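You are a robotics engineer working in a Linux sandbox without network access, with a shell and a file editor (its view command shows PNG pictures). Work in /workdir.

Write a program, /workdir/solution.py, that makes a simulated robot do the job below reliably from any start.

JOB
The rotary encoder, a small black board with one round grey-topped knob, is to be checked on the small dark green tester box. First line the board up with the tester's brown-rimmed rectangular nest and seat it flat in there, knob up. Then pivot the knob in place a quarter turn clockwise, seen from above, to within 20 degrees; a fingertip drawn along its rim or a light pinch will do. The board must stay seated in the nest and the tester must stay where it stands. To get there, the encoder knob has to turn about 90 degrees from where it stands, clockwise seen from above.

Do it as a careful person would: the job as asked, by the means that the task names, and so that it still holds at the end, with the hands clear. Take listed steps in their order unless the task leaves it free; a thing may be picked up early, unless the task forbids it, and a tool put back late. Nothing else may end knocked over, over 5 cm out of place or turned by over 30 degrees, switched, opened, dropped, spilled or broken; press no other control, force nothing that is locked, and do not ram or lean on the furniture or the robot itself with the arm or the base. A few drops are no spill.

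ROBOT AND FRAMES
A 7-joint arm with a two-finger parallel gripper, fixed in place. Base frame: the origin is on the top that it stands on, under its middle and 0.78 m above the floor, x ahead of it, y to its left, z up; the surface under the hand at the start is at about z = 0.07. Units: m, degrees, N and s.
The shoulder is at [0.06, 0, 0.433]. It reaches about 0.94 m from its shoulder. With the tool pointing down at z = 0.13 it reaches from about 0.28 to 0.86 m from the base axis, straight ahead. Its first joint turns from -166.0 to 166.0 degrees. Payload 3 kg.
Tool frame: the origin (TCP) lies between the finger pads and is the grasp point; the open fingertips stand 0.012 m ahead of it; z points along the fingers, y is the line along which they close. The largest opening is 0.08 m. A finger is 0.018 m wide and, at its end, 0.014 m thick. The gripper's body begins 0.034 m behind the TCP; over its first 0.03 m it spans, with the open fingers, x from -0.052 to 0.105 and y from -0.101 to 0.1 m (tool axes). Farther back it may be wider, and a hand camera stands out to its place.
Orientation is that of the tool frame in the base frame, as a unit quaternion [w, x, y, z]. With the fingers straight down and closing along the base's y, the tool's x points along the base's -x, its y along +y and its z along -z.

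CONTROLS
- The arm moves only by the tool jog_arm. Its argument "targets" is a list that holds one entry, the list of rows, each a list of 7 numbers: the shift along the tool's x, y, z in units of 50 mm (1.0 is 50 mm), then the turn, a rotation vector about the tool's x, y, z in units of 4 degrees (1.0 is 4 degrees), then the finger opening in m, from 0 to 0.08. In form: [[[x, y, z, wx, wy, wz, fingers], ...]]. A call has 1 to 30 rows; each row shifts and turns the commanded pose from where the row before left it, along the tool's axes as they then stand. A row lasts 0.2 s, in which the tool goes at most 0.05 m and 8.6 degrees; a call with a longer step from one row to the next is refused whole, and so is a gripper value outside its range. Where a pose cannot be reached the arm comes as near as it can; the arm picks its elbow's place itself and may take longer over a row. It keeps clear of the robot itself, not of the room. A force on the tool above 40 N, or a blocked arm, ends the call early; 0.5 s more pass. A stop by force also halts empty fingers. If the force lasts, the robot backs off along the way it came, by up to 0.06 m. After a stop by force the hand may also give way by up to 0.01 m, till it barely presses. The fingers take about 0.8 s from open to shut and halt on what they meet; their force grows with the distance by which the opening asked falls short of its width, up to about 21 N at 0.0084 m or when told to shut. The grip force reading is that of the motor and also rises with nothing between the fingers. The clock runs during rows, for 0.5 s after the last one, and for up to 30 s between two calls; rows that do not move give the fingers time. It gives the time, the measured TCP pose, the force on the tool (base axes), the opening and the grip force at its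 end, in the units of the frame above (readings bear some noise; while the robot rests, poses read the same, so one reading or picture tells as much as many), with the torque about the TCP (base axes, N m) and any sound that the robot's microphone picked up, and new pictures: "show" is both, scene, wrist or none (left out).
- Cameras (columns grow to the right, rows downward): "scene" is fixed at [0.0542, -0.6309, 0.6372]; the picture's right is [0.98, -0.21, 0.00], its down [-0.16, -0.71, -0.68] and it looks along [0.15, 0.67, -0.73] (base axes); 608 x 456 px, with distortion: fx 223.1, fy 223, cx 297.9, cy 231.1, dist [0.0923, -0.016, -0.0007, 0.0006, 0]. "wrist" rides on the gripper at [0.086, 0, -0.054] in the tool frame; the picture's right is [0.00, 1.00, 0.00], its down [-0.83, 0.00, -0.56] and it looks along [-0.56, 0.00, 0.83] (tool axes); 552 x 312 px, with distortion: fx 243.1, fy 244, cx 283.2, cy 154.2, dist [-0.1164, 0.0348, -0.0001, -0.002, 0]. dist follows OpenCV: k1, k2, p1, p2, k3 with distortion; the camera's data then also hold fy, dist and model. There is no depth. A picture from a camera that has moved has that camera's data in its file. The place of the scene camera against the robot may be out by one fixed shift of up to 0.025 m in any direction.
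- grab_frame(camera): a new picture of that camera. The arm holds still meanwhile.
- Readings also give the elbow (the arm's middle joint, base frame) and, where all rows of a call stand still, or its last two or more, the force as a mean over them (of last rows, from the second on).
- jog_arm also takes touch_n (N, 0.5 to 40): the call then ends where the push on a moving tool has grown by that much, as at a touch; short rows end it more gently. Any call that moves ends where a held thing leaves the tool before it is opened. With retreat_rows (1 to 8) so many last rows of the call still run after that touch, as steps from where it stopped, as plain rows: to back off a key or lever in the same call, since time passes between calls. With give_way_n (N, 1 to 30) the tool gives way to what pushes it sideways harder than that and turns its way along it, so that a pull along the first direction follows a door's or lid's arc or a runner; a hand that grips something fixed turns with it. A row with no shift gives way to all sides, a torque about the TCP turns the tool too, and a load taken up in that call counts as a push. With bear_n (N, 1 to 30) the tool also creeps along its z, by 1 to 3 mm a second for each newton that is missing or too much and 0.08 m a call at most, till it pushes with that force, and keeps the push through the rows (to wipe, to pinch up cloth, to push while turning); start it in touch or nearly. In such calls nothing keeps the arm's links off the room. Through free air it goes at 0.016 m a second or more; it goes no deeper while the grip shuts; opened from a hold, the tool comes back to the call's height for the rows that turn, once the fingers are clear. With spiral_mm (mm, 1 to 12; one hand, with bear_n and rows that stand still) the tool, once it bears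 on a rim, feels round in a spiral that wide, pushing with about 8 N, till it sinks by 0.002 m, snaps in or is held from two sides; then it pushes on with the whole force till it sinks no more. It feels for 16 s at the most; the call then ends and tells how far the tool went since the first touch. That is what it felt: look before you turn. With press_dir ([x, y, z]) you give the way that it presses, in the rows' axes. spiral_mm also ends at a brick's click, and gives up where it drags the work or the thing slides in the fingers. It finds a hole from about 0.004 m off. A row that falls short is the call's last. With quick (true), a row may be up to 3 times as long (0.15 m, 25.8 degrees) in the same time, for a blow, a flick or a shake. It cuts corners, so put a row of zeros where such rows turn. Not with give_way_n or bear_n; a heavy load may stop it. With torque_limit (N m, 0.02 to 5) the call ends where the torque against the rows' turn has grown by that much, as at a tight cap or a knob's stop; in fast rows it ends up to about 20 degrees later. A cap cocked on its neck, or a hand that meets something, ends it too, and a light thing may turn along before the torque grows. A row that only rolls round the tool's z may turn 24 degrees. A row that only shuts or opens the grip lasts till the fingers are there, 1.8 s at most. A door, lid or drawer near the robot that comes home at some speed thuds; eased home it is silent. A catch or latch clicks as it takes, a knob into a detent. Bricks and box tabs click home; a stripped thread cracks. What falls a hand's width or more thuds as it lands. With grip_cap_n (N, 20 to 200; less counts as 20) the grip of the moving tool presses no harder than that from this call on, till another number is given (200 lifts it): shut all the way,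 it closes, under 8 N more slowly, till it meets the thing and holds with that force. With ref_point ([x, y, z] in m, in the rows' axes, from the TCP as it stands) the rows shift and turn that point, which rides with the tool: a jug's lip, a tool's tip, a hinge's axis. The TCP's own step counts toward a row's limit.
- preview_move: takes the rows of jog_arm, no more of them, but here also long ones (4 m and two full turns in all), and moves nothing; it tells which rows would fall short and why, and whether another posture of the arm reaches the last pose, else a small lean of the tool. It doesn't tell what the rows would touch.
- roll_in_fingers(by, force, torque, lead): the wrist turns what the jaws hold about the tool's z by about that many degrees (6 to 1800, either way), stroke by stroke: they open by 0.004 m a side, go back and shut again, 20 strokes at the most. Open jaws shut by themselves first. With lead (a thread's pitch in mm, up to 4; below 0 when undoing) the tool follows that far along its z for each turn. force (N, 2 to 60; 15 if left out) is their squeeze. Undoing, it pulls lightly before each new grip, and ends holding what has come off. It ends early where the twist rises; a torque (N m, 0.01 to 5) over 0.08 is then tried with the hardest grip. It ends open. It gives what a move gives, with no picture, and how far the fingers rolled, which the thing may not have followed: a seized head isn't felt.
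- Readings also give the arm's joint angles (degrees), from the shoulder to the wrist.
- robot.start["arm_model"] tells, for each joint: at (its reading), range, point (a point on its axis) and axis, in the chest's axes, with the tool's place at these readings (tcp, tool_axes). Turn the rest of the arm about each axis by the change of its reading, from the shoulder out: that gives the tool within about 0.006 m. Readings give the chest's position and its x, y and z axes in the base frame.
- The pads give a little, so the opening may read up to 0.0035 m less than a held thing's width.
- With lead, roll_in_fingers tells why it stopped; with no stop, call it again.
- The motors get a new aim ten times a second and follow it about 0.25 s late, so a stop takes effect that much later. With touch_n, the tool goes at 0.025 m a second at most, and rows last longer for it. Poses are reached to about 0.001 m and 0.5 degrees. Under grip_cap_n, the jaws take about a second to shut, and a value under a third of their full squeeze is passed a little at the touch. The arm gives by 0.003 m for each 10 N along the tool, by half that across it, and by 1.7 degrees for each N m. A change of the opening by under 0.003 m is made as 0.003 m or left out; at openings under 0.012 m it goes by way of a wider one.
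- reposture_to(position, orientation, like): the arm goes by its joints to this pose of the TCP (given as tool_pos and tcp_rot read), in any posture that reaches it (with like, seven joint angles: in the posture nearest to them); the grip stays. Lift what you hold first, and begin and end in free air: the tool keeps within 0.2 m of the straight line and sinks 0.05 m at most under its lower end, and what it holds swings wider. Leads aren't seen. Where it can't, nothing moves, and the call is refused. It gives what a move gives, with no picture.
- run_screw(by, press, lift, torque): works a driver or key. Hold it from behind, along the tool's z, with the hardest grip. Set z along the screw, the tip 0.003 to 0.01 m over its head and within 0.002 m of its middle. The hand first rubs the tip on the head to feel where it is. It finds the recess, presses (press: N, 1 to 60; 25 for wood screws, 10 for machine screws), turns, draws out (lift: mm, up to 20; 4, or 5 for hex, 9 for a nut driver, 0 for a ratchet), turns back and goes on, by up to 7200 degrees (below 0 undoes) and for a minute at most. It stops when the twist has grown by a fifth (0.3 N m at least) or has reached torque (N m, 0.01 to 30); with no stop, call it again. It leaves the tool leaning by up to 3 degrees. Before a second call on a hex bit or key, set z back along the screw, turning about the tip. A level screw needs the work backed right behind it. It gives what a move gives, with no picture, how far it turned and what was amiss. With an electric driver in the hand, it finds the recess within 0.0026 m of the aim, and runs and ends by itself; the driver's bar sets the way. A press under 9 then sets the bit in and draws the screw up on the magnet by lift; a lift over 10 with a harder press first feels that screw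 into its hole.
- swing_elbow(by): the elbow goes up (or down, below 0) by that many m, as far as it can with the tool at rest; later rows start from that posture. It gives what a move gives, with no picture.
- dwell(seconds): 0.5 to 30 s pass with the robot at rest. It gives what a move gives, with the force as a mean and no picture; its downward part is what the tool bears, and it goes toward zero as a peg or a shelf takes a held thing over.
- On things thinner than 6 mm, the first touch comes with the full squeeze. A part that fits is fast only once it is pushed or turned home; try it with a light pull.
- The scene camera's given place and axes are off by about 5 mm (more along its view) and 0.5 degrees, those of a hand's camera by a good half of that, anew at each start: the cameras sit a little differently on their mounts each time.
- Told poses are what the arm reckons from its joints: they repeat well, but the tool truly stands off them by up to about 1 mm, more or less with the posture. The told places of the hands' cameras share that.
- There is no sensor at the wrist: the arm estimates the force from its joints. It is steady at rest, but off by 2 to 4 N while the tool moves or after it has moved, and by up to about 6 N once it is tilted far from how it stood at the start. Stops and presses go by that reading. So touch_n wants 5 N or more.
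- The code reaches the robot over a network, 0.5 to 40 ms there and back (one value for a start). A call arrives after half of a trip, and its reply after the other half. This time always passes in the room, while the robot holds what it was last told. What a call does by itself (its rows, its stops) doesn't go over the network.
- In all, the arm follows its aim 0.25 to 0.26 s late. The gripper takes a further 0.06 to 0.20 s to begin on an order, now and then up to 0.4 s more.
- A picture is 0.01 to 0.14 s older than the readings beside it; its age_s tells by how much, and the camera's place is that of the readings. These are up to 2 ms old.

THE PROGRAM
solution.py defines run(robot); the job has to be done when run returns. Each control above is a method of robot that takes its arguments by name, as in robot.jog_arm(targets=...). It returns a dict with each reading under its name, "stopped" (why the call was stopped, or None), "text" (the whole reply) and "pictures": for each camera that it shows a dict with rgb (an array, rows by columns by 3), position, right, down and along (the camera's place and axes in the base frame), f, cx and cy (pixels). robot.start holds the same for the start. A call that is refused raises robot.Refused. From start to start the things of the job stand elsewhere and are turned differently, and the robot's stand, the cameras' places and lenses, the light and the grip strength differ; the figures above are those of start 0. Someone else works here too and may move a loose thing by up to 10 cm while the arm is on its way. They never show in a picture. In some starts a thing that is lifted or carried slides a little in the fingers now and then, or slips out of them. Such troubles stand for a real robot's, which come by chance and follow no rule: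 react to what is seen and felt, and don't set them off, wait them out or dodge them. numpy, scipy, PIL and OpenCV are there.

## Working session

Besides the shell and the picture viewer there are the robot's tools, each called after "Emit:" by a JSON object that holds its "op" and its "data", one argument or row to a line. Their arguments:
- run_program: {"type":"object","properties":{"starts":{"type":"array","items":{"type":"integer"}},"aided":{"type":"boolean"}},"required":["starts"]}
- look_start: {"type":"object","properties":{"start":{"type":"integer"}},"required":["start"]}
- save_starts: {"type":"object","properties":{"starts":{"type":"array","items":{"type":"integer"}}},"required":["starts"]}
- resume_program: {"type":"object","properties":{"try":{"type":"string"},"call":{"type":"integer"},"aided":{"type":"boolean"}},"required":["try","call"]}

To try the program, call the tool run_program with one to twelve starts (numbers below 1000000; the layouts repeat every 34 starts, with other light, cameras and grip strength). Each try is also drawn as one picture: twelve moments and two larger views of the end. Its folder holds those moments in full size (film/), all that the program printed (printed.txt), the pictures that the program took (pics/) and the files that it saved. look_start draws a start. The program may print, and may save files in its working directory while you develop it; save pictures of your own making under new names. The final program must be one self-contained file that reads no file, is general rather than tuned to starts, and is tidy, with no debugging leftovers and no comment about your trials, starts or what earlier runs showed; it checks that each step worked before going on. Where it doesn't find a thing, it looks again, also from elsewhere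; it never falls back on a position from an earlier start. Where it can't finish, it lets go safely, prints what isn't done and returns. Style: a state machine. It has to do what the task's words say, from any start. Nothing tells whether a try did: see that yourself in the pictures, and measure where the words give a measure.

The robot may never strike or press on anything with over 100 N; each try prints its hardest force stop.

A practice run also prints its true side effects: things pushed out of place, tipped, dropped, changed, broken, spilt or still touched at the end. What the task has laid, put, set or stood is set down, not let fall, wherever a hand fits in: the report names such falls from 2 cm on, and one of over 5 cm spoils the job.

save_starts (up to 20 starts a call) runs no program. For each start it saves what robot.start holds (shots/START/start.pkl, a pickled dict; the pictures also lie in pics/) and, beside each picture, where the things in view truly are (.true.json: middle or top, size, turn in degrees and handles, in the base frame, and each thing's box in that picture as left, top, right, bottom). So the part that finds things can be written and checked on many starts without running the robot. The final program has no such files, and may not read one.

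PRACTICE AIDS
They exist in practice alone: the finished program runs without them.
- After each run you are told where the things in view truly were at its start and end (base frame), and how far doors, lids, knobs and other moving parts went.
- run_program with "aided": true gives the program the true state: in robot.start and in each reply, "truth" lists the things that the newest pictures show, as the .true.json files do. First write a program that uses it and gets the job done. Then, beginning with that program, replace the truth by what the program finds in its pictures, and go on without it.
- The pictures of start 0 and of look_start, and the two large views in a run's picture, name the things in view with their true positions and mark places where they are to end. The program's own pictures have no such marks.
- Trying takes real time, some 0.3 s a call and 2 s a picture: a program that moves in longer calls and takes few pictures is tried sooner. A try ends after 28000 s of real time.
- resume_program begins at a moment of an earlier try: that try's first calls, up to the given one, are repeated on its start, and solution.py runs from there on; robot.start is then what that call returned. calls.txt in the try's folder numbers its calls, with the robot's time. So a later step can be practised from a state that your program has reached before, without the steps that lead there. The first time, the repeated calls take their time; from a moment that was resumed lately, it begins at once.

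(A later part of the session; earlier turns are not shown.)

View /workdir/view/z.png

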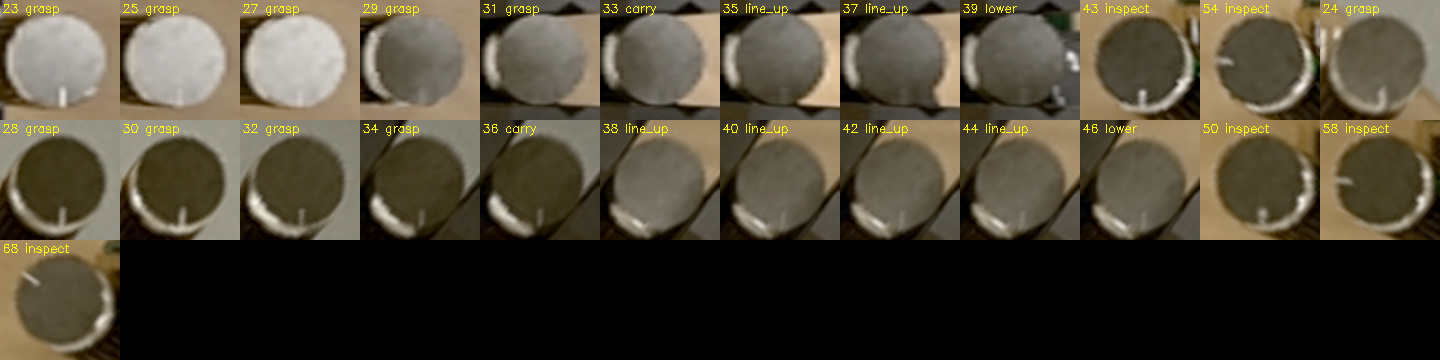

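```bash
cd /workdir && ls && cat build.sh && wc -l src/*.py && cat src/a_vision.py
```

```text
build.sh
bundle.py
core.py
crops.py
d1.py
d2.py
d3.py
d4.py
d5.py
dev.py
dv.py
ed.json
fd.json
lib0.py
models.py
mont.py
pics
rect.py
runs
shots
showlog.py
sl.sh
solution.py
src
start0
t1.py
t2.py
t3.py
t4.py
t5.py
t6.py
t7.py
tab.py
tb.pkl
td.json
view
vis.py
zoom.py
#!/bin/bash
cd /workdir
cat src/a_vision.py src/b_arm.py src/c_job.py > core.py
if [ "$1" = final ]; then cp core.py solution.py; else cat core.py src/z_dev.py > solution.py; fi
python -c "import ast;ast.parse(open('solution.py').read())" && wc -l solution.py
  575 src/a_vision.py
  110 src/b_arm.py
  299 src/c_job.py
   56 src/z_dev.py
 1040 total
"""Seat a rotary encoder in its tester and turn the knob a quarter turn clockwise.

Things are found by drawing small 3-D models of them into the camera pictures
and moving the models until they agree. Lengths are in mm and angles in
degrees; a pose is a 4 x 4 matrix in the base frame unless said otherwise.
"""
import math

import cv2
import numpy as np
from numpy.linalg import inv, norm
from scipy.optimize import least_squares
from scipy.spatial.transform import Rotation

# The encoder's frame: on the knob's axis where the board stands, y toward the pins.
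KNOB_TOP = 30.3
KNOB_WIDTH = 14.0
BOARD_MIDDLE = (0.0, 3.2, 0.0)
COUNT_ANGLE = 18.0
WANTED_COUNT = 5

# The tester's frame: the middle of the nest's floor, x toward the switch.
NEST_HEIGHT = 20.0
NEST_PLAY = np.array([1.0, 1.3])
TESTER_MIDDLE = (22.0, 0.0, 0.0)
DISPLAY_BEARING = 33.0

BENCH_HEIGHT = 70.0
BENCH_COLOUR = np.array([170, 130, 80], np.float32)


# ---------------------------------------------------------------- geometry

def pose(position=(0, 0, 0), turn=(0, 0, 0)):
    T = np.eye(4)
    T[:3, :3] = Rotation.from_rotvec(turn, degrees=True).as_matrix()
    T[:3, 3] = position
    return T


def twist(T):
    """The shift and the rotation vector of a pose, as six numbers."""
    return np.r_[T[:3, 3], Rotation.from_matrix(T[:3, :3]).as_rotvec(degrees=True)]


def apply(T, points):
    return np.asarray(points, float) @ T[:3, :3].T + T[:3, 3]


def wrap(angle):
    return (angle + 180) % 360 - 180


def bearing(vector):
    return math.degrees(math.atan2(vector[1], vector[0]))


def heading(T):
    """How far a pose is turned about the vertical, its lean apart."""
    return math.degrees(math.atan2(T[1, 0] - T[0, 1], T[0, 0] + T[1, 1]))


def tilt(T):
    return math.degrees(math.acos(np.clip(T[2, 2], -1, 1)))


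def level(position, yaw):
    return pose(position, (0, 0, yaw))


def agree(a, b, shift, turn):
    change = twist(inv(a) @ b)
    return norm(change[:3]) < shift and norm(change[3:]) < turn


# ------------------------------------------------------------------ models

def circle(x, y, radius, corners=24):
    angles = np.arange(corners) * 2 * math.pi / corners
    return np.c_[x + radius * np.cos(angles), y + radius * np.sin(angles)]


def box(x0, x1, y0, y1):
    return np.array([[x1, y0], [x1, y1], [x0, y1], [x0, y0]], float)


def rounded_box(x0, x1, y0, y1, radius):
    arc = circle(0, 0, radius, 8)
    centres = box(x0 + radius, x1 - radius, y0 + radius, y1 - radius)
    return np.array([centre + arc[(2 * i + k - 2) % 8]
                     for i, centre in enumerate(centres) for k in range(3)])


class Model:
    """Flat convex faces, each in a paint. Paints that begin with ~ only hide things."""

    def __init__(self, palette):
        self.palette = palette
        self.faces, self.paints = [], []

    def flat(self, outline, z, paint):
        self.faces.append(np.c_[outline, np.full(len(outline), z)])
        self.paints.append((paint, 0))

    def wall(self, low, z0, high, z1, paint, shades=4):
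        for i in range(len(low)):
            j = (i + 1) % len(low)
            self.faces.append(np.array([[*low[i], z0], [*low[j], z0], [*high[j], z1], [*high[i], z1]]))
            self.paints.append((paint, 1 + round(bearing(low[j] - low[i]) / 360 * shades + 0.01) % shades))

    def prism(self, outline, z0, z1, side, top=None, shades=4):
        self.wall(outline, z0, outline, z1, side, shades)
        self.flat(outline, z1, top or side)
        self.flat(outline[::-1], z0, top or side)

    def finish(self):
        names = sorted(set(self.paints))
        self.vague = np.array([paint.startswith('~') for paint, _ in names])
        self.colours = np.array([self.palette[paint] for paint, _ in names], np.float32)
        self.labels = [names.index(paint) for paint in self.paints]
        self.ends = np.cumsum([0] + [len(face) for face in self.faces])
        self.points = np.vstack(self.faces)
        normals = np.array([np.cross(face, np.roll(face, -1, 0)).sum(0) for face in self.faces])
        self.normals = normals / norm(normals, axis=1, keepdims=True)
        return self


def tester_model():
    m = Model({'rim': (161, 115, 56), 'rim wall': (85, 51, 10), 'nest wall': (49, 26, 4),
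               'floor': (9, 16, 3), 'panel': (12, 21, 6), 'bevel': (65, 72, 46),
               'case': (42, 45, 16), 'contact': (230, 184, 81), '~display': (30, 75, 30),
               '~text': (70, 75, 55), '~switch': (45, 38, 36), '~screw': (110, 95, 60)})
    case = rounded_box(-17.3, 61.0, -28.3, 28.3, 3.0)
    top = rounded_box(-16.1, 59.8, -27.1, 27.1, 1.8)
    inner, outer = box(-10.57, 10.57, -18.1, 18.1), box(-13.54, 13.54, -21.08, 21.08)
    m.wall(case, -16.5, case, -0.95, 'case')
    m.wall(case, -0.95, top, -0.25, 'bevel')
    m.flat(top, -0.25, 'bevel')
    m.flat(box(-15.4, 58.1, -25.6, 25.6), -0.05, 'panel')
    m.flat(inner, 0, 'floor')
    m.wall(outer, -0.1, outer, 5.78, 'rim wall')
    m.wall(inner[::-1], 0, inner[::-1], 5.78, 'nest wall')
    m.wall(outer, 5.78, inner, 5.78, 'rim')
    for i in range(-2, 3):
        m.flat(circle(2.54 * i - 2.15, 10.1, 0.95, 8), 0.2, 'contact')
        if abs(i) == 2:
            for x in (-18.3, 61.0):
                m.prism(box(x, x + 1, 7.5 * i - 2.5, 7.5 * i + 2.5), -12, -7, '~screw', shades=1)
    m.flat(box(16, 56, 11, 24), 0, '~display')
    m.flat(box(16, 53, 4, 11), 0, '~text')
    m.flat(box(16, 38.5, -15.5, -5.5), 0, '~text')
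    m.prism(box(40, 57, -24, 4), 0, 3, '~switch', shades=1)
    m.prism(box(43, 55, -21, 1), 3, 7, '~switch', shades=1)
    return m.finish()


def encoder_model():
    m = Model({'board': (8, 8, 10), 'edge': (80, 58, 14), 'under': (20, 20, 24),
               'line': (113, 100, 73), 'print': (52, 50, 44), 'ring': (160, 150, 129),
               'hole': (37, 23, 8), 'base': (19, 64, 31), 'can': (68, 48, 14),
               'lid': (125, 104, 72), 'bush': (69, 59, 41), 'knob': (23, 11, 2),
               'chamfer': (172, 148, 110), 'cap': (110, 100, 80), 'header': (18, 13, 4),
               'pin': (225, 212, 188), 'leg': (197, 177, 126)})
    board = box(-9.6, 9.56, -13.7, 15.74)
    m.wall(board, 1.74, board, 3.38, 'edge')
    m.flat(board, 3.38, 'board')
    m.flat(board[::-1], 1.74, 'under')
    m.flat(box(-9.6, -8.6, -13.7, 15.74), 3.43, 'line')
    m.flat(box(-7.8, 3.8, 8.3, 11.3), 3.43, 'print')
    for y in (-6.48, 8.37):
        m.flat(circle(7.22, y, 2.43, 12), 3.43, 'ring')
        m.flat(circle(7.22, y, 0.85, 8), 3.48, 'hole')
    m.prism(box(-6.32, 6.32, -6, 6), 3.38, 6.43, 'base')
    m.prism(box(-6, 6, -5.85, 5.85), 6.43, 8.9, 'can', 'lid')
    m.wall(circle(0, 0, 4, 12), 8.9, circle(0, 0, 4, 12), 14.4, 'bush', 1)
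    foot, shoulder, cap = circle(0, 0, 6.87), circle(0, 0, 7.26), circle(0, 0, 6.72)
    m.flat(foot[::-1], 14.4, 'knob')
    m.wall(foot, 14.4, shoulder, 29.25, 'knob', 1)
    m.wall(shoulder, 29.25, cap, KNOB_TOP, 'chamfer', 6)
    m.flat(cap, KNOB_TOP, 'cap')
    m.prism(box(-8.4, 4.3, 12.5, 15.2), 3.38, 5.8, 'header', shades=1)
    for i in range(-2, 3):
        x = 2.54 * i - 2.05
        m.prism(box(x - 0.38, x + 0.38, 13.5, 20.2), 6.05, 6.8, 'pin', shades=1)
    for x in (-2.46, 0, 2.46):
        m.prism(box(x - 0.8, x + 0.8, -8.8, -6), 3.38, 4.9, 'leg', shades=1)
    return m.finish()


def finger_blocks(opening):
    """The corners of convex blocks that enclose the fingers, in the tool's frame."""
    blocks = []
    for sections in (((10.5, -0.7, 15), (-8.5, -0.7, 17)), ((-7, 6, 17), (-27, 18, 38)),
                     ((-24, 16, 38), (-50, 10, 38))):
        for side in (1, -1):
            blocks.append([(x, side * (opening / 2 + y), z)
                           for z, *span in sections for y in span for x in (-9, 9)])
    return np.array(blocks)


TESTER, ENCODER = tester_model(), encoder_model()


# ---------------------------------------------------------------- pictures

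def blur(image, sigma):
    return cv2.GaussianBlur(image, (0, 0), sigma, borderType=cv2.BORDER_REPLICATE)


def grow(mask, radius):
    kernel = cv2.getStructuringElement(cv2.MORPH_ELLIPSE, (2 * radius + 1, 2 * radius + 1))
    return cv2.dilate(mask.astype(np.uint8), kernel) > 0


def fill_in(rgb, known, sigma):
    """Smooth colours that carry on from the known pixels into the others."""
    known = known.astype(np.float32)[..., None]
    total, weight = np.float32(128e-6), np.float32(1e-6)
    for scale, share in ((1, 1.0), (3, 0.02)):
        total = total + share * blur(rgb * known, sigma * scale)
        weight = weight + share * blur(known, sigma * scale)[..., None]
    return total / weight


class Picture:
    """A picture with its camera, and the part of it that is not hidden."""

    def __init__(self, data, correction=np.eye(4), blocks=()):
        self.rgb = np.ascontiguousarray(data['rgb'][..., :3], np.float32)
        self.focal = np.array([data['f'], data.get('fy', data['f'])])
        self.centre = np.array([data['cx'], data['cy']])
        self.distortion = np.array(data.get('dist', np.zeros(5)), float)
        axes = Rotation.from_matrix(np.c_[data['right'], data['down'], data['along']])
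        self.told = pose(np.array(data['position']) * 1000, axes.as_rotvec(degrees=True))
        self.T = self.told @ correction
        self.visible = np.pad(np.ones(np.array(self.rgb.shape[:2]) - 4, np.uint8), 2)
        for block in blocks:
            cv2.fillConvexPoly(self.visible, cv2.convexHull(np.rint(self.pixels(block)).astype(np.int32)), 0)

    def pixels(self, points):
        q = apply(inv(self.T), points)
        flat = q[..., :2] / np.maximum(q[..., 2:], 1e-6)
        flat /= np.maximum(norm(flat, axis=-1, keepdims=True) / 2.2, 1)
        x, y = flat[..., 0], flat[..., 1]
        r = x * x + y * y
        k1, k2, p1, p2, k3 = self.distortion
        gain = 1 + r * (k1 + r * (k2 + r * k3))
        bent = [x * gain + 2 * p1 * x * y + p2 * (r + 2 * x * x),
                y * gain + p1 * (r + 2 * y * y) + 2 * p2 * x * y]
        return (np.stack(bent, -1) * self.focal + self.centre).astype(np.float32)

    def sample(self, points):
        """The colours at a grid of points, and which of them can be seen."""
        uv = self.pixels(points)
        return (cv2.remap(self.rgb, uv, None, cv2.INTER_CUBIC, borderMode=cv2.BORDER_REPLICATE),
                cv2.remap(self.visible, uv, None, cv2.INTER_NEAREST) > 0)

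    def shows(self, points):
        return self.sample(points[None])[1].mean()


class Patch:
    """The part of a picture round some points, as a pinhole camera aimed at them sees it."""

    SUB = 4

    def __init__(self, picture, points, margin):
        eye = picture.T[:3, 3]
        along = (points.min(0) + points.max(0)) / 2 - eye
        self.distance = norm(along)
        along /= self.distance
        down = np.cross(along, picture.T[:3, 0])
        down /= norm(down)
        self.T = np.eye(4)
        self.T[:3] = np.c_[np.cross(down, along), down, along, eye]
        self.f = picture.focal[0]
        self.scale = self.f / self.distance
        q = apply(inv(self.T), points)
        uv = q[:, :2] / q[:, 2:] * self.f
        border = margin * self.scale + 5
        self.low = np.floor(uv.min(0) - border)
        self.w, self.h = (np.ceil(uv.max(0) + border) - self.low + 1).astype(int)
        x, y = np.meshgrid(*self.rays(1))
        self.rgb, self.valid = picture.sample(apply(self.T, np.stack([x, y, np.ones_like(x)], -1)))

    def rays(self, sub):
        return [(((np.arange(n * sub) + 0.5) / sub - 0.5 + low) / self.f).astype(np.float32)
                for n, low in zip((self.w, self.h), self.low)]

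    def draw(self, bodies, sub=SUB):
        """Each subpixel's paint (0 for none) and inverse depth."""
        xs, ys = self.rays(sub)
        label = np.zeros((len(ys), len(xs)), np.uint8)
        near = np.zeros(label.shape, np.float32)
        first = 1
        for model, T in bodies:
            T = inv(self.T) @ T
            q, starts = apply(T, model.points), model.ends[:-1]
            uv = (q[:, :2] / np.maximum(q[:, 2:], 10.0) * self.f - self.low + 0.5) * sub - 0.5
            normals = model.normals @ T[:3, :3].T
            offsets = (normals * q[starts]).sum(1)
            lows = np.maximum(np.minimum.reduceat(uv, starts), 0).astype(int)
            highs = np.minimum(np.maximum.reduceat(uv, starts) + 2, label.shape[::-1]).astype(int)
            for i in np.flatnonzero((offsets < -1.0) & (highs > lows).all(1)):
                (x0, y0), (x1, y1) = lows[i], highs[i]
                mask = np.zeros((y1 - y0, x1 - x0), np.uint8)
                corners = np.rint((uv[starts[i]:model.ends[i + 1]] - lows[i]) * 16).astype(np.int32)
                cv2.fillConvexPoly(mask, corners, 1, cv2.LINE_8, 4)
                a, b, c = (normals[i] / offsets[i]).astype(np.float32)
                plane = a * xs[x0:x1] + (b * ys[y0:y1, None] + c)
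                front = mask.view(bool) & (plane > near[y0:y1, x0:x1])
                np.copyto(near[y0:y1, x0:x1], plane, where=front)
                label[y0:y1, x0:x1][front] = first + model.labels[i]
            first += len(model.colours)
        return label, near

    def shrink(self, image):
        return cv2.resize(image.astype(np.float32), (self.w, self.h), interpolation=cv2.INTER_AREA)

    def slid(self, T, pixels):
        """The pose moved on the level so that its image shifts by so many pixels."""
        q = apply(inv(self.T), T[:3, 3])
        ray = self.T[:3, :3] @ np.r_[q[:2] / q[2] + np.array(pixels) / self.f, 1]
        moved = T.copy()
        moved[:3, 3] = self.T[:3, 3] + ray * (T[2, 3] - self.T[2, 3]) / ray[2]
        return moved


# ------------------------------------------------------- fitting the models

class Comparison:
    """Posed models against a patch, each paint in the colour that suits the picture best."""

    COLOUR_HOLD, OUTLIER, PIXEL_ERROR = 1.0, 15.0, 60.0

    def __init__(self, patch, bodies, sigma):
        self.patch, self.sigma = patch, sigma
        self.label, self.near = patch.draw(bodies)
        usual = np.vstack([model.colours for model, _ in bodies])
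        self.vague = np.concatenate([[False]] + [model.vague for model, _ in bodies])
        self.owner = np.repeat(np.arange(-1, len(bodies)), [1] + [len(m.colours) for m, _ in bodies])
        cover = self.coverage()
        clear = patch.valid & ~grow(cover[..., 0] < 0.99, round(1 + 1.3 * sigma))
        self.ground = fill_in(patch.rgb, clear, 1 + sigma)
        self.cover = cover = blur(cover, sigma)
        unsure = cover[..., self.vague].sum(-1)
        painted = 1 - cover[..., 0] - unsure > 0.3
        self.used = used = patch.valid & grow(painted, round(1 + 2 * sigma)) & (unsure < 0.1)
        self.basis = basis = cover[used][:, 1:]
        target = patch.rgb[used] - cover[used][:, :1] * self.ground[used]
        self.usual = usual * np.clip((target.sum(0) + 1) / ((basis @ usual).sum(0) + 1), 0.4, 2.5)
        self.weight = np.ones(len(basis), np.float32)
        for _ in range(3):
            colours = self.mix(target - basis @ self.usual) + self.usual
            self.residual = target - basis @ colours
            self.weight = 1 / (1 + (self.residual ** 2).mean(1) / self.OUTLIER ** 2)
        self.colours = np.vstack([np.zeros((1, 3), np.float32), colours])

    def coverage(self):
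        """The share of each pixel that each paint covers."""
        h, w, sub, count = self.patch.h, self.patch.w, Patch.SUB, len(self.vague)
        cell = (np.arange(h * sub) // sub * w)[:, None] + np.arange(w * sub) // sub
        cover = np.bincount((cell * count + self.label).ravel(), minlength=h * w * count)
        return cover.reshape(h, w, count).astype(np.float32) / sub ** 2

    def mix(self, values):
        """The change of the paints' colours that explains most of these pixel values."""
        weighted = self.basis.T * self.weight
        normal = weighted @ self.basis + self.COLOUR_HOLD * np.eye(len(weighted), dtype=np.float32)
        return np.linalg.solve(normal, weighted @ values)

    def slopes(self, frames):
        """How the drawn pixels change as the first bodies move along and about these frames."""
        patch, sub = self.patch, Patch.SUB
        xs, ys = patch.rays(sub)
        h, w = self.label.shape
        out = np.zeros((patch.h * patch.w, len(frames), 6, 3), np.float32)
        for axis, (dy, dx) in enumerate(((0, 1), (1, 0))):
            y, x = np.nonzero(self.label[:h - dy, :w - dx] != self.label[dy:, dx:])
            a, b = self.label[y, x], self.label[y + dy, x + dx]
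            cell = y // sub * patch.w + x // sub
            ground = self.ground.reshape(-1, 3)[cell]
            step = (np.where(a[:, None] == 0, ground, self.colours[a])
                    - np.where(b[:, None] == 0, ground, self.colours[b]))
            owner = self.owner[np.where(self.near[y, x] > self.near[y + dy, x + dx], a, b)]
            near = np.maximum(self.near[y, x], self.near[y + dy, x + dx])
            ray = np.c_[xs[x], ys[y], np.ones(len(x))]
            pull = np.zeros((len(x), 3))
            pull[:, axis], pull[:, 2] = 1, -ray[:, axis]
            pull *= (patch.f * near / sub)[:, None]
            for k, frame in enumerate(frames):
                own = (owner == k) & ~self.vague[a] & ~self.vague[b]
                F = inv(frame) @ patch.T
                along = pull[own] @ F[:3, :3].T
                lever = apply(F, ray[own] / near[own, None])
                motion = np.c_[along, np.radians(np.cross(lever, along))]
                np.add.at(out[:, k], cell[own], (motion[:, :, None] * step[own, None]).astype(np.float32))
        return blur(out.reshape(patch.h, patch.w, -1), self.sigma)[self.used]

    def equations(self, frames):
        """The normal equations for the bodies' motion, with the colours left free."""
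        slopes = self.slopes(frames)
        slopes = slopes - self.basis @ self.mix(slopes)
        count = 6 * len(frames)
        J = slopes.reshape(-1, count, 3).transpose(0, 2, 1).reshape(-1, count).astype(float)
        weighted = J.T * np.repeat(self.weight, 3) / self.PIXEL_ERROR ** 2
        return weighted @ J, weighted @ self.residual.ravel()

    def likeness(self, index):
        """How well one body in its usual colours matches the picture: 1 at best."""
        own = self.cover[..., self.owner == index].sum(-1) > 0.3
        own = (grow(own, 1) & self.used)[self.used]
        if own.sum() < 40:
            return 0.0
        drawn = self.basis @ self.usual + self.cover[self.used][:, :1] * self.ground[self.used]
        a, b = (np.sqrt(np.maximum(c[own], 0) + 5) for c in (drawn, self.patch.rgb[self.used]))
        a, b = a - a.mean(0), b - b.mean(0)
        return float((a * b).sum() / (norm(a) * norm(b) + 1e-6))


class Body:
    """A model that is believed at a pose, give or take `spread` along and about a frame's axes."""

    def __init__(self, model, T, spread, frame=None):
        self.model, self.belief = model, T
        self.frame = T if frame is None else frame
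        self.spread = np.array(spread, float)
        self.shift = np.eye(4)
        self.likeness = 0.0

    @property
    def T(self):
        return self.frame @ self.shift @ inv(self.frame) @ self.belief


def fit(picture, bodies, others=(), sigmas=(3.0, 1.6, 0.8)):
    """Move the bodies till they agree with the picture, from coarse to fine."""
    points = np.vstack([apply(body.T, body.model.points) for body in bodies])
    if picture.shows(points) < 0.2:
        return
    patch = Patch(picture, points, 3 + 2 * sigmas[0])
    stiffness = np.concatenate([body.spread ** -2 for body in bodies])
    for sigma in sigmas:
        for _ in range(8):
            drawn = [(body.model, body.T) for body in bodies] + list(others)
            seen = Comparison(patch, drawn, sigma)
            if not seen.used.any():
                return
            H, g = seen.equations([body.frame @ body.shift for body in bodies])
            strain = np.concatenate([twist(body.shift) for body in bodies])
            steps = np.linalg.solve(H + np.diag(stiffness), g - stiffness * strain).reshape(-1, 6)
            for body, step in zip(bodies, steps):
                body.shift = body.shift @ pose(step[:3], step[3:])
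            if (np.abs(steps) < sigma * np.repeat([0.04, 0.12], 3)).all():
                break
    for index, body in enumerate(bodies):
        body.likeness = seen.likeness(index)


# ---------------------------------------------------------- finding things

def tint(rgb):
    """How far colours are from the bench's, their brightness apart."""
    return norm(rgb / (rgb.sum(-1, keepdims=True) + 1) - BENCH_COLOUR / BENCH_COLOUR.sum(), axis=-1)


def dark_spots(picture, centre, reach, height, radius, count):
    """Places on the level where a dark thing of about that radius lies on the bare bench."""
    x, y = np.meshgrid(*(np.arange(c - reach, c + reach, radius / 4) for c in centre[:2]))
    rgb, valid = picture.sample(np.stack([x, y, np.full_like(x, height)], -1))
    rgb = np.where(valid[..., None], rgb, fill_in(rgb, valid, 3))
    soft = blur(rgb, 1.2)
    shifts = np.rint(circle(0, 0, 9, 12)).astype(int)
    light, colour = (np.sort([np.roll(image, shift, (0, 1)) for shift in shifts], 0)
                     for image in (soft.mean(-1), tint(soft)))
    contrast = (light[3] - blur(rgb.mean(-1), 2.2)) / (light[3] + 30)
    score = contrast * (light[2] / (light[9] + 1)) ** 2 / (1 + (colour[5] / 0.09) ** 4)
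    score *= valid & (np.hypot(x, y) > 200) & (np.hypot(x, y) < 900)
    peaks = np.argwhere((score == cv2.dilate(score, np.ones((9, 9)))) & (score > 0.02))
    peaks = sorted(map(tuple, peaks), key=lambda peak: -score[peak])
    return [np.array([x[peak], y[peak], height]) for peak in peaks[:count]]


def match(picture, model, poses, play):
    """Slide each pose by up to `play` over the bench; returns (misfit, pose), best first.

    The misfit is 0 for a perfect likeness and 1 for the bare bench.
    """
    patch = Patch(picture, np.vstack([apply(T, model.points) for T in poses]), play + 4)
    slide, rim = math.ceil(play * patch.scale), max(2, round(4 * patch.scale))
    light = patch.rgb.mean(-1)
    ground = np.median(patch.rgb[light >= np.percentile(light, 35)], 0)
    image = blur((np.minimum(patch.rgb / (ground + 1), 1.4) - 1) * patch.valid[..., None], 0.6)
    colours = np.minimum(np.vstack([BENCH_COLOUR, model.colours]) / BENCH_COLOUR, 1.4) - 1
    found = []
    for T in poses:
        label, _ = patch.draw([(model, T)], 2)
        inner = np.s_[slide:-slide, slide:-slide]
        template = blur(patch.shrink(colours[label]), 0.9)[inner]
        mask = grow(patch.shrink(label > 0) > 0.3, rim)[inner].astype(np.float32)
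        error = cv2.matchTemplate(image, template, cv2.TM_SQDIFF, mask=mask) / (template ** 2).sum()
        least, _, place, _ = cv2.minMaxLoc(error)
        found.append((least + 4 * max(tint(ground) - 0.08, 0), patch.slid(T, np.array(place) - slide)))
    return sorted(found, key=lambda entry: entry[0])


def sightings(picture, model, rests, centre, reach, bench, count=8):
    """Where a thing may lie on the bench in one of its resting poses, most likely first."""
    extent = model.points.max(0) - model.points.min(0)
    middle = model.points.min(0) + extent / 2
    radius = 0.5 * math.sqrt(extent[0] * extent[1])
    found = []
    for spot in dark_spots(picture, centre, reach, bench + 12, radius, count):
        poses = []
        for rest in rests:
            centred = pose([*-apply(rest, middle)[:2], 0]) @ rest
            poses += [level([*spot[:2], bench], yaw) @ centred for yaw in range(0, 360, 15)]
        found.append(match(picture, model, poses, 0.4 * radius + 6))
    return sorted(found, key=lambda entries: entries[0][0])


# ------------------------------------------- reading the knob and the display

def pointer_profile(picture, encoder):
    """How clearly a thin bright mark stands out at each degree round the knob's cap."""
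    rings = np.array([circle(0, 0, radius, 360) for radius in (4.3, 4.7, 5.1, 5.5)])
    rgb, valid = picture.sample(apply(encoder, np.dstack([rings, np.full(rings.shape[:2], KNOB_TOP)])))
    light = rgb.mean(-1)
    ridge = light - np.maximum(np.roll(light, 16, 1), np.roll(light, -16, 1))
    return (ridge * valid).mean(0)


def read_pointer(picture, encoder):
    """The bearing of the knob's mark on the board, or None where glare hides it."""
    profile = pointer_profile(picture, encoder)
    peak = int(profile.argmax())
    rival = np.roll(profile, -peak)[25:-25].max()
    return float(peak) if profile[peak] > 8 + 2.5 * max(rival, 0) else None


# Strokes on a grid of 9 x 9 points, each point given by its column and its row from below.
DIGITS = ('48 17 04 11 40 71 84 77 48', '06 48 58 50, 00 80', '06 28 68 86 75 12 00 80',
          '07 28 68 77 76 44 73 82 60 20 01', '60 68 58 03 02 82', '78 18 14 45 65 83 82 60 20 01',
          '77 68 38 16 04 02 30 60 82 83 65 35 03', '08 88 87 43 30',
          '44 15 07 28 68 87 75 44 13 01 20 60 81 73 44', '11 20 50 72 84 86 58 28 06 05 23 53 85')
SIGNS = {1: '04 84, 41 47', -1: '24 64'}


def glyph_likeness(picture, nest, middle, glyphs):
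    """How well each glyph matches the display's character whose middle lies at that x."""
    density, play = 4, 1.25
    x, y = np.meshgrid(np.arange(-4.25 - play, 4.25 + play, 1 / density),
                       np.arange(-6 - play, 6 + play, 1 / density))
    rgb, valid = picture.sample(apply(nest, np.stack([x + middle, y + 17, np.zeros_like(x)], -1)))
    if not valid.all():
        return np.zeros(len(glyphs))
    scores = []
    for glyph in glyphs:
        canvas = np.zeros((48, 34), np.uint8)
        for stroke in glyph.split(','):
            points = np.array([[int(c) for c in point] for point in stroke.split()])
            points = ((points - 4) * (0.68, 1.06) + (4.25, 6)) * density
            cv2.polylines(canvas, [np.rint(points).astype(np.int32)], False, 255, 7)
        template = blur(canvas.astype(np.float32), 1.8)
        scores.append(cv2.matchTemplate(rgb[..., 1].copy(), template, cv2.TM_CCOEFF_NORMED).max())
    return np.array(scores)


def read_count(picture, nest):
    """The count that the tester shows, or None where it shows none that can be read."""
    digits = glyph_likeness(picture, nest, 31.7, DIGITS)
    signs = glyph_likeness(picture, nest, 23.9, list(SIGNS.values()))
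    if digits.max() < 0.7 or signs.max() < 0.6:
        return None
    return list(SIGNS)[signs.argmax()] * int(digits.argmax())
```

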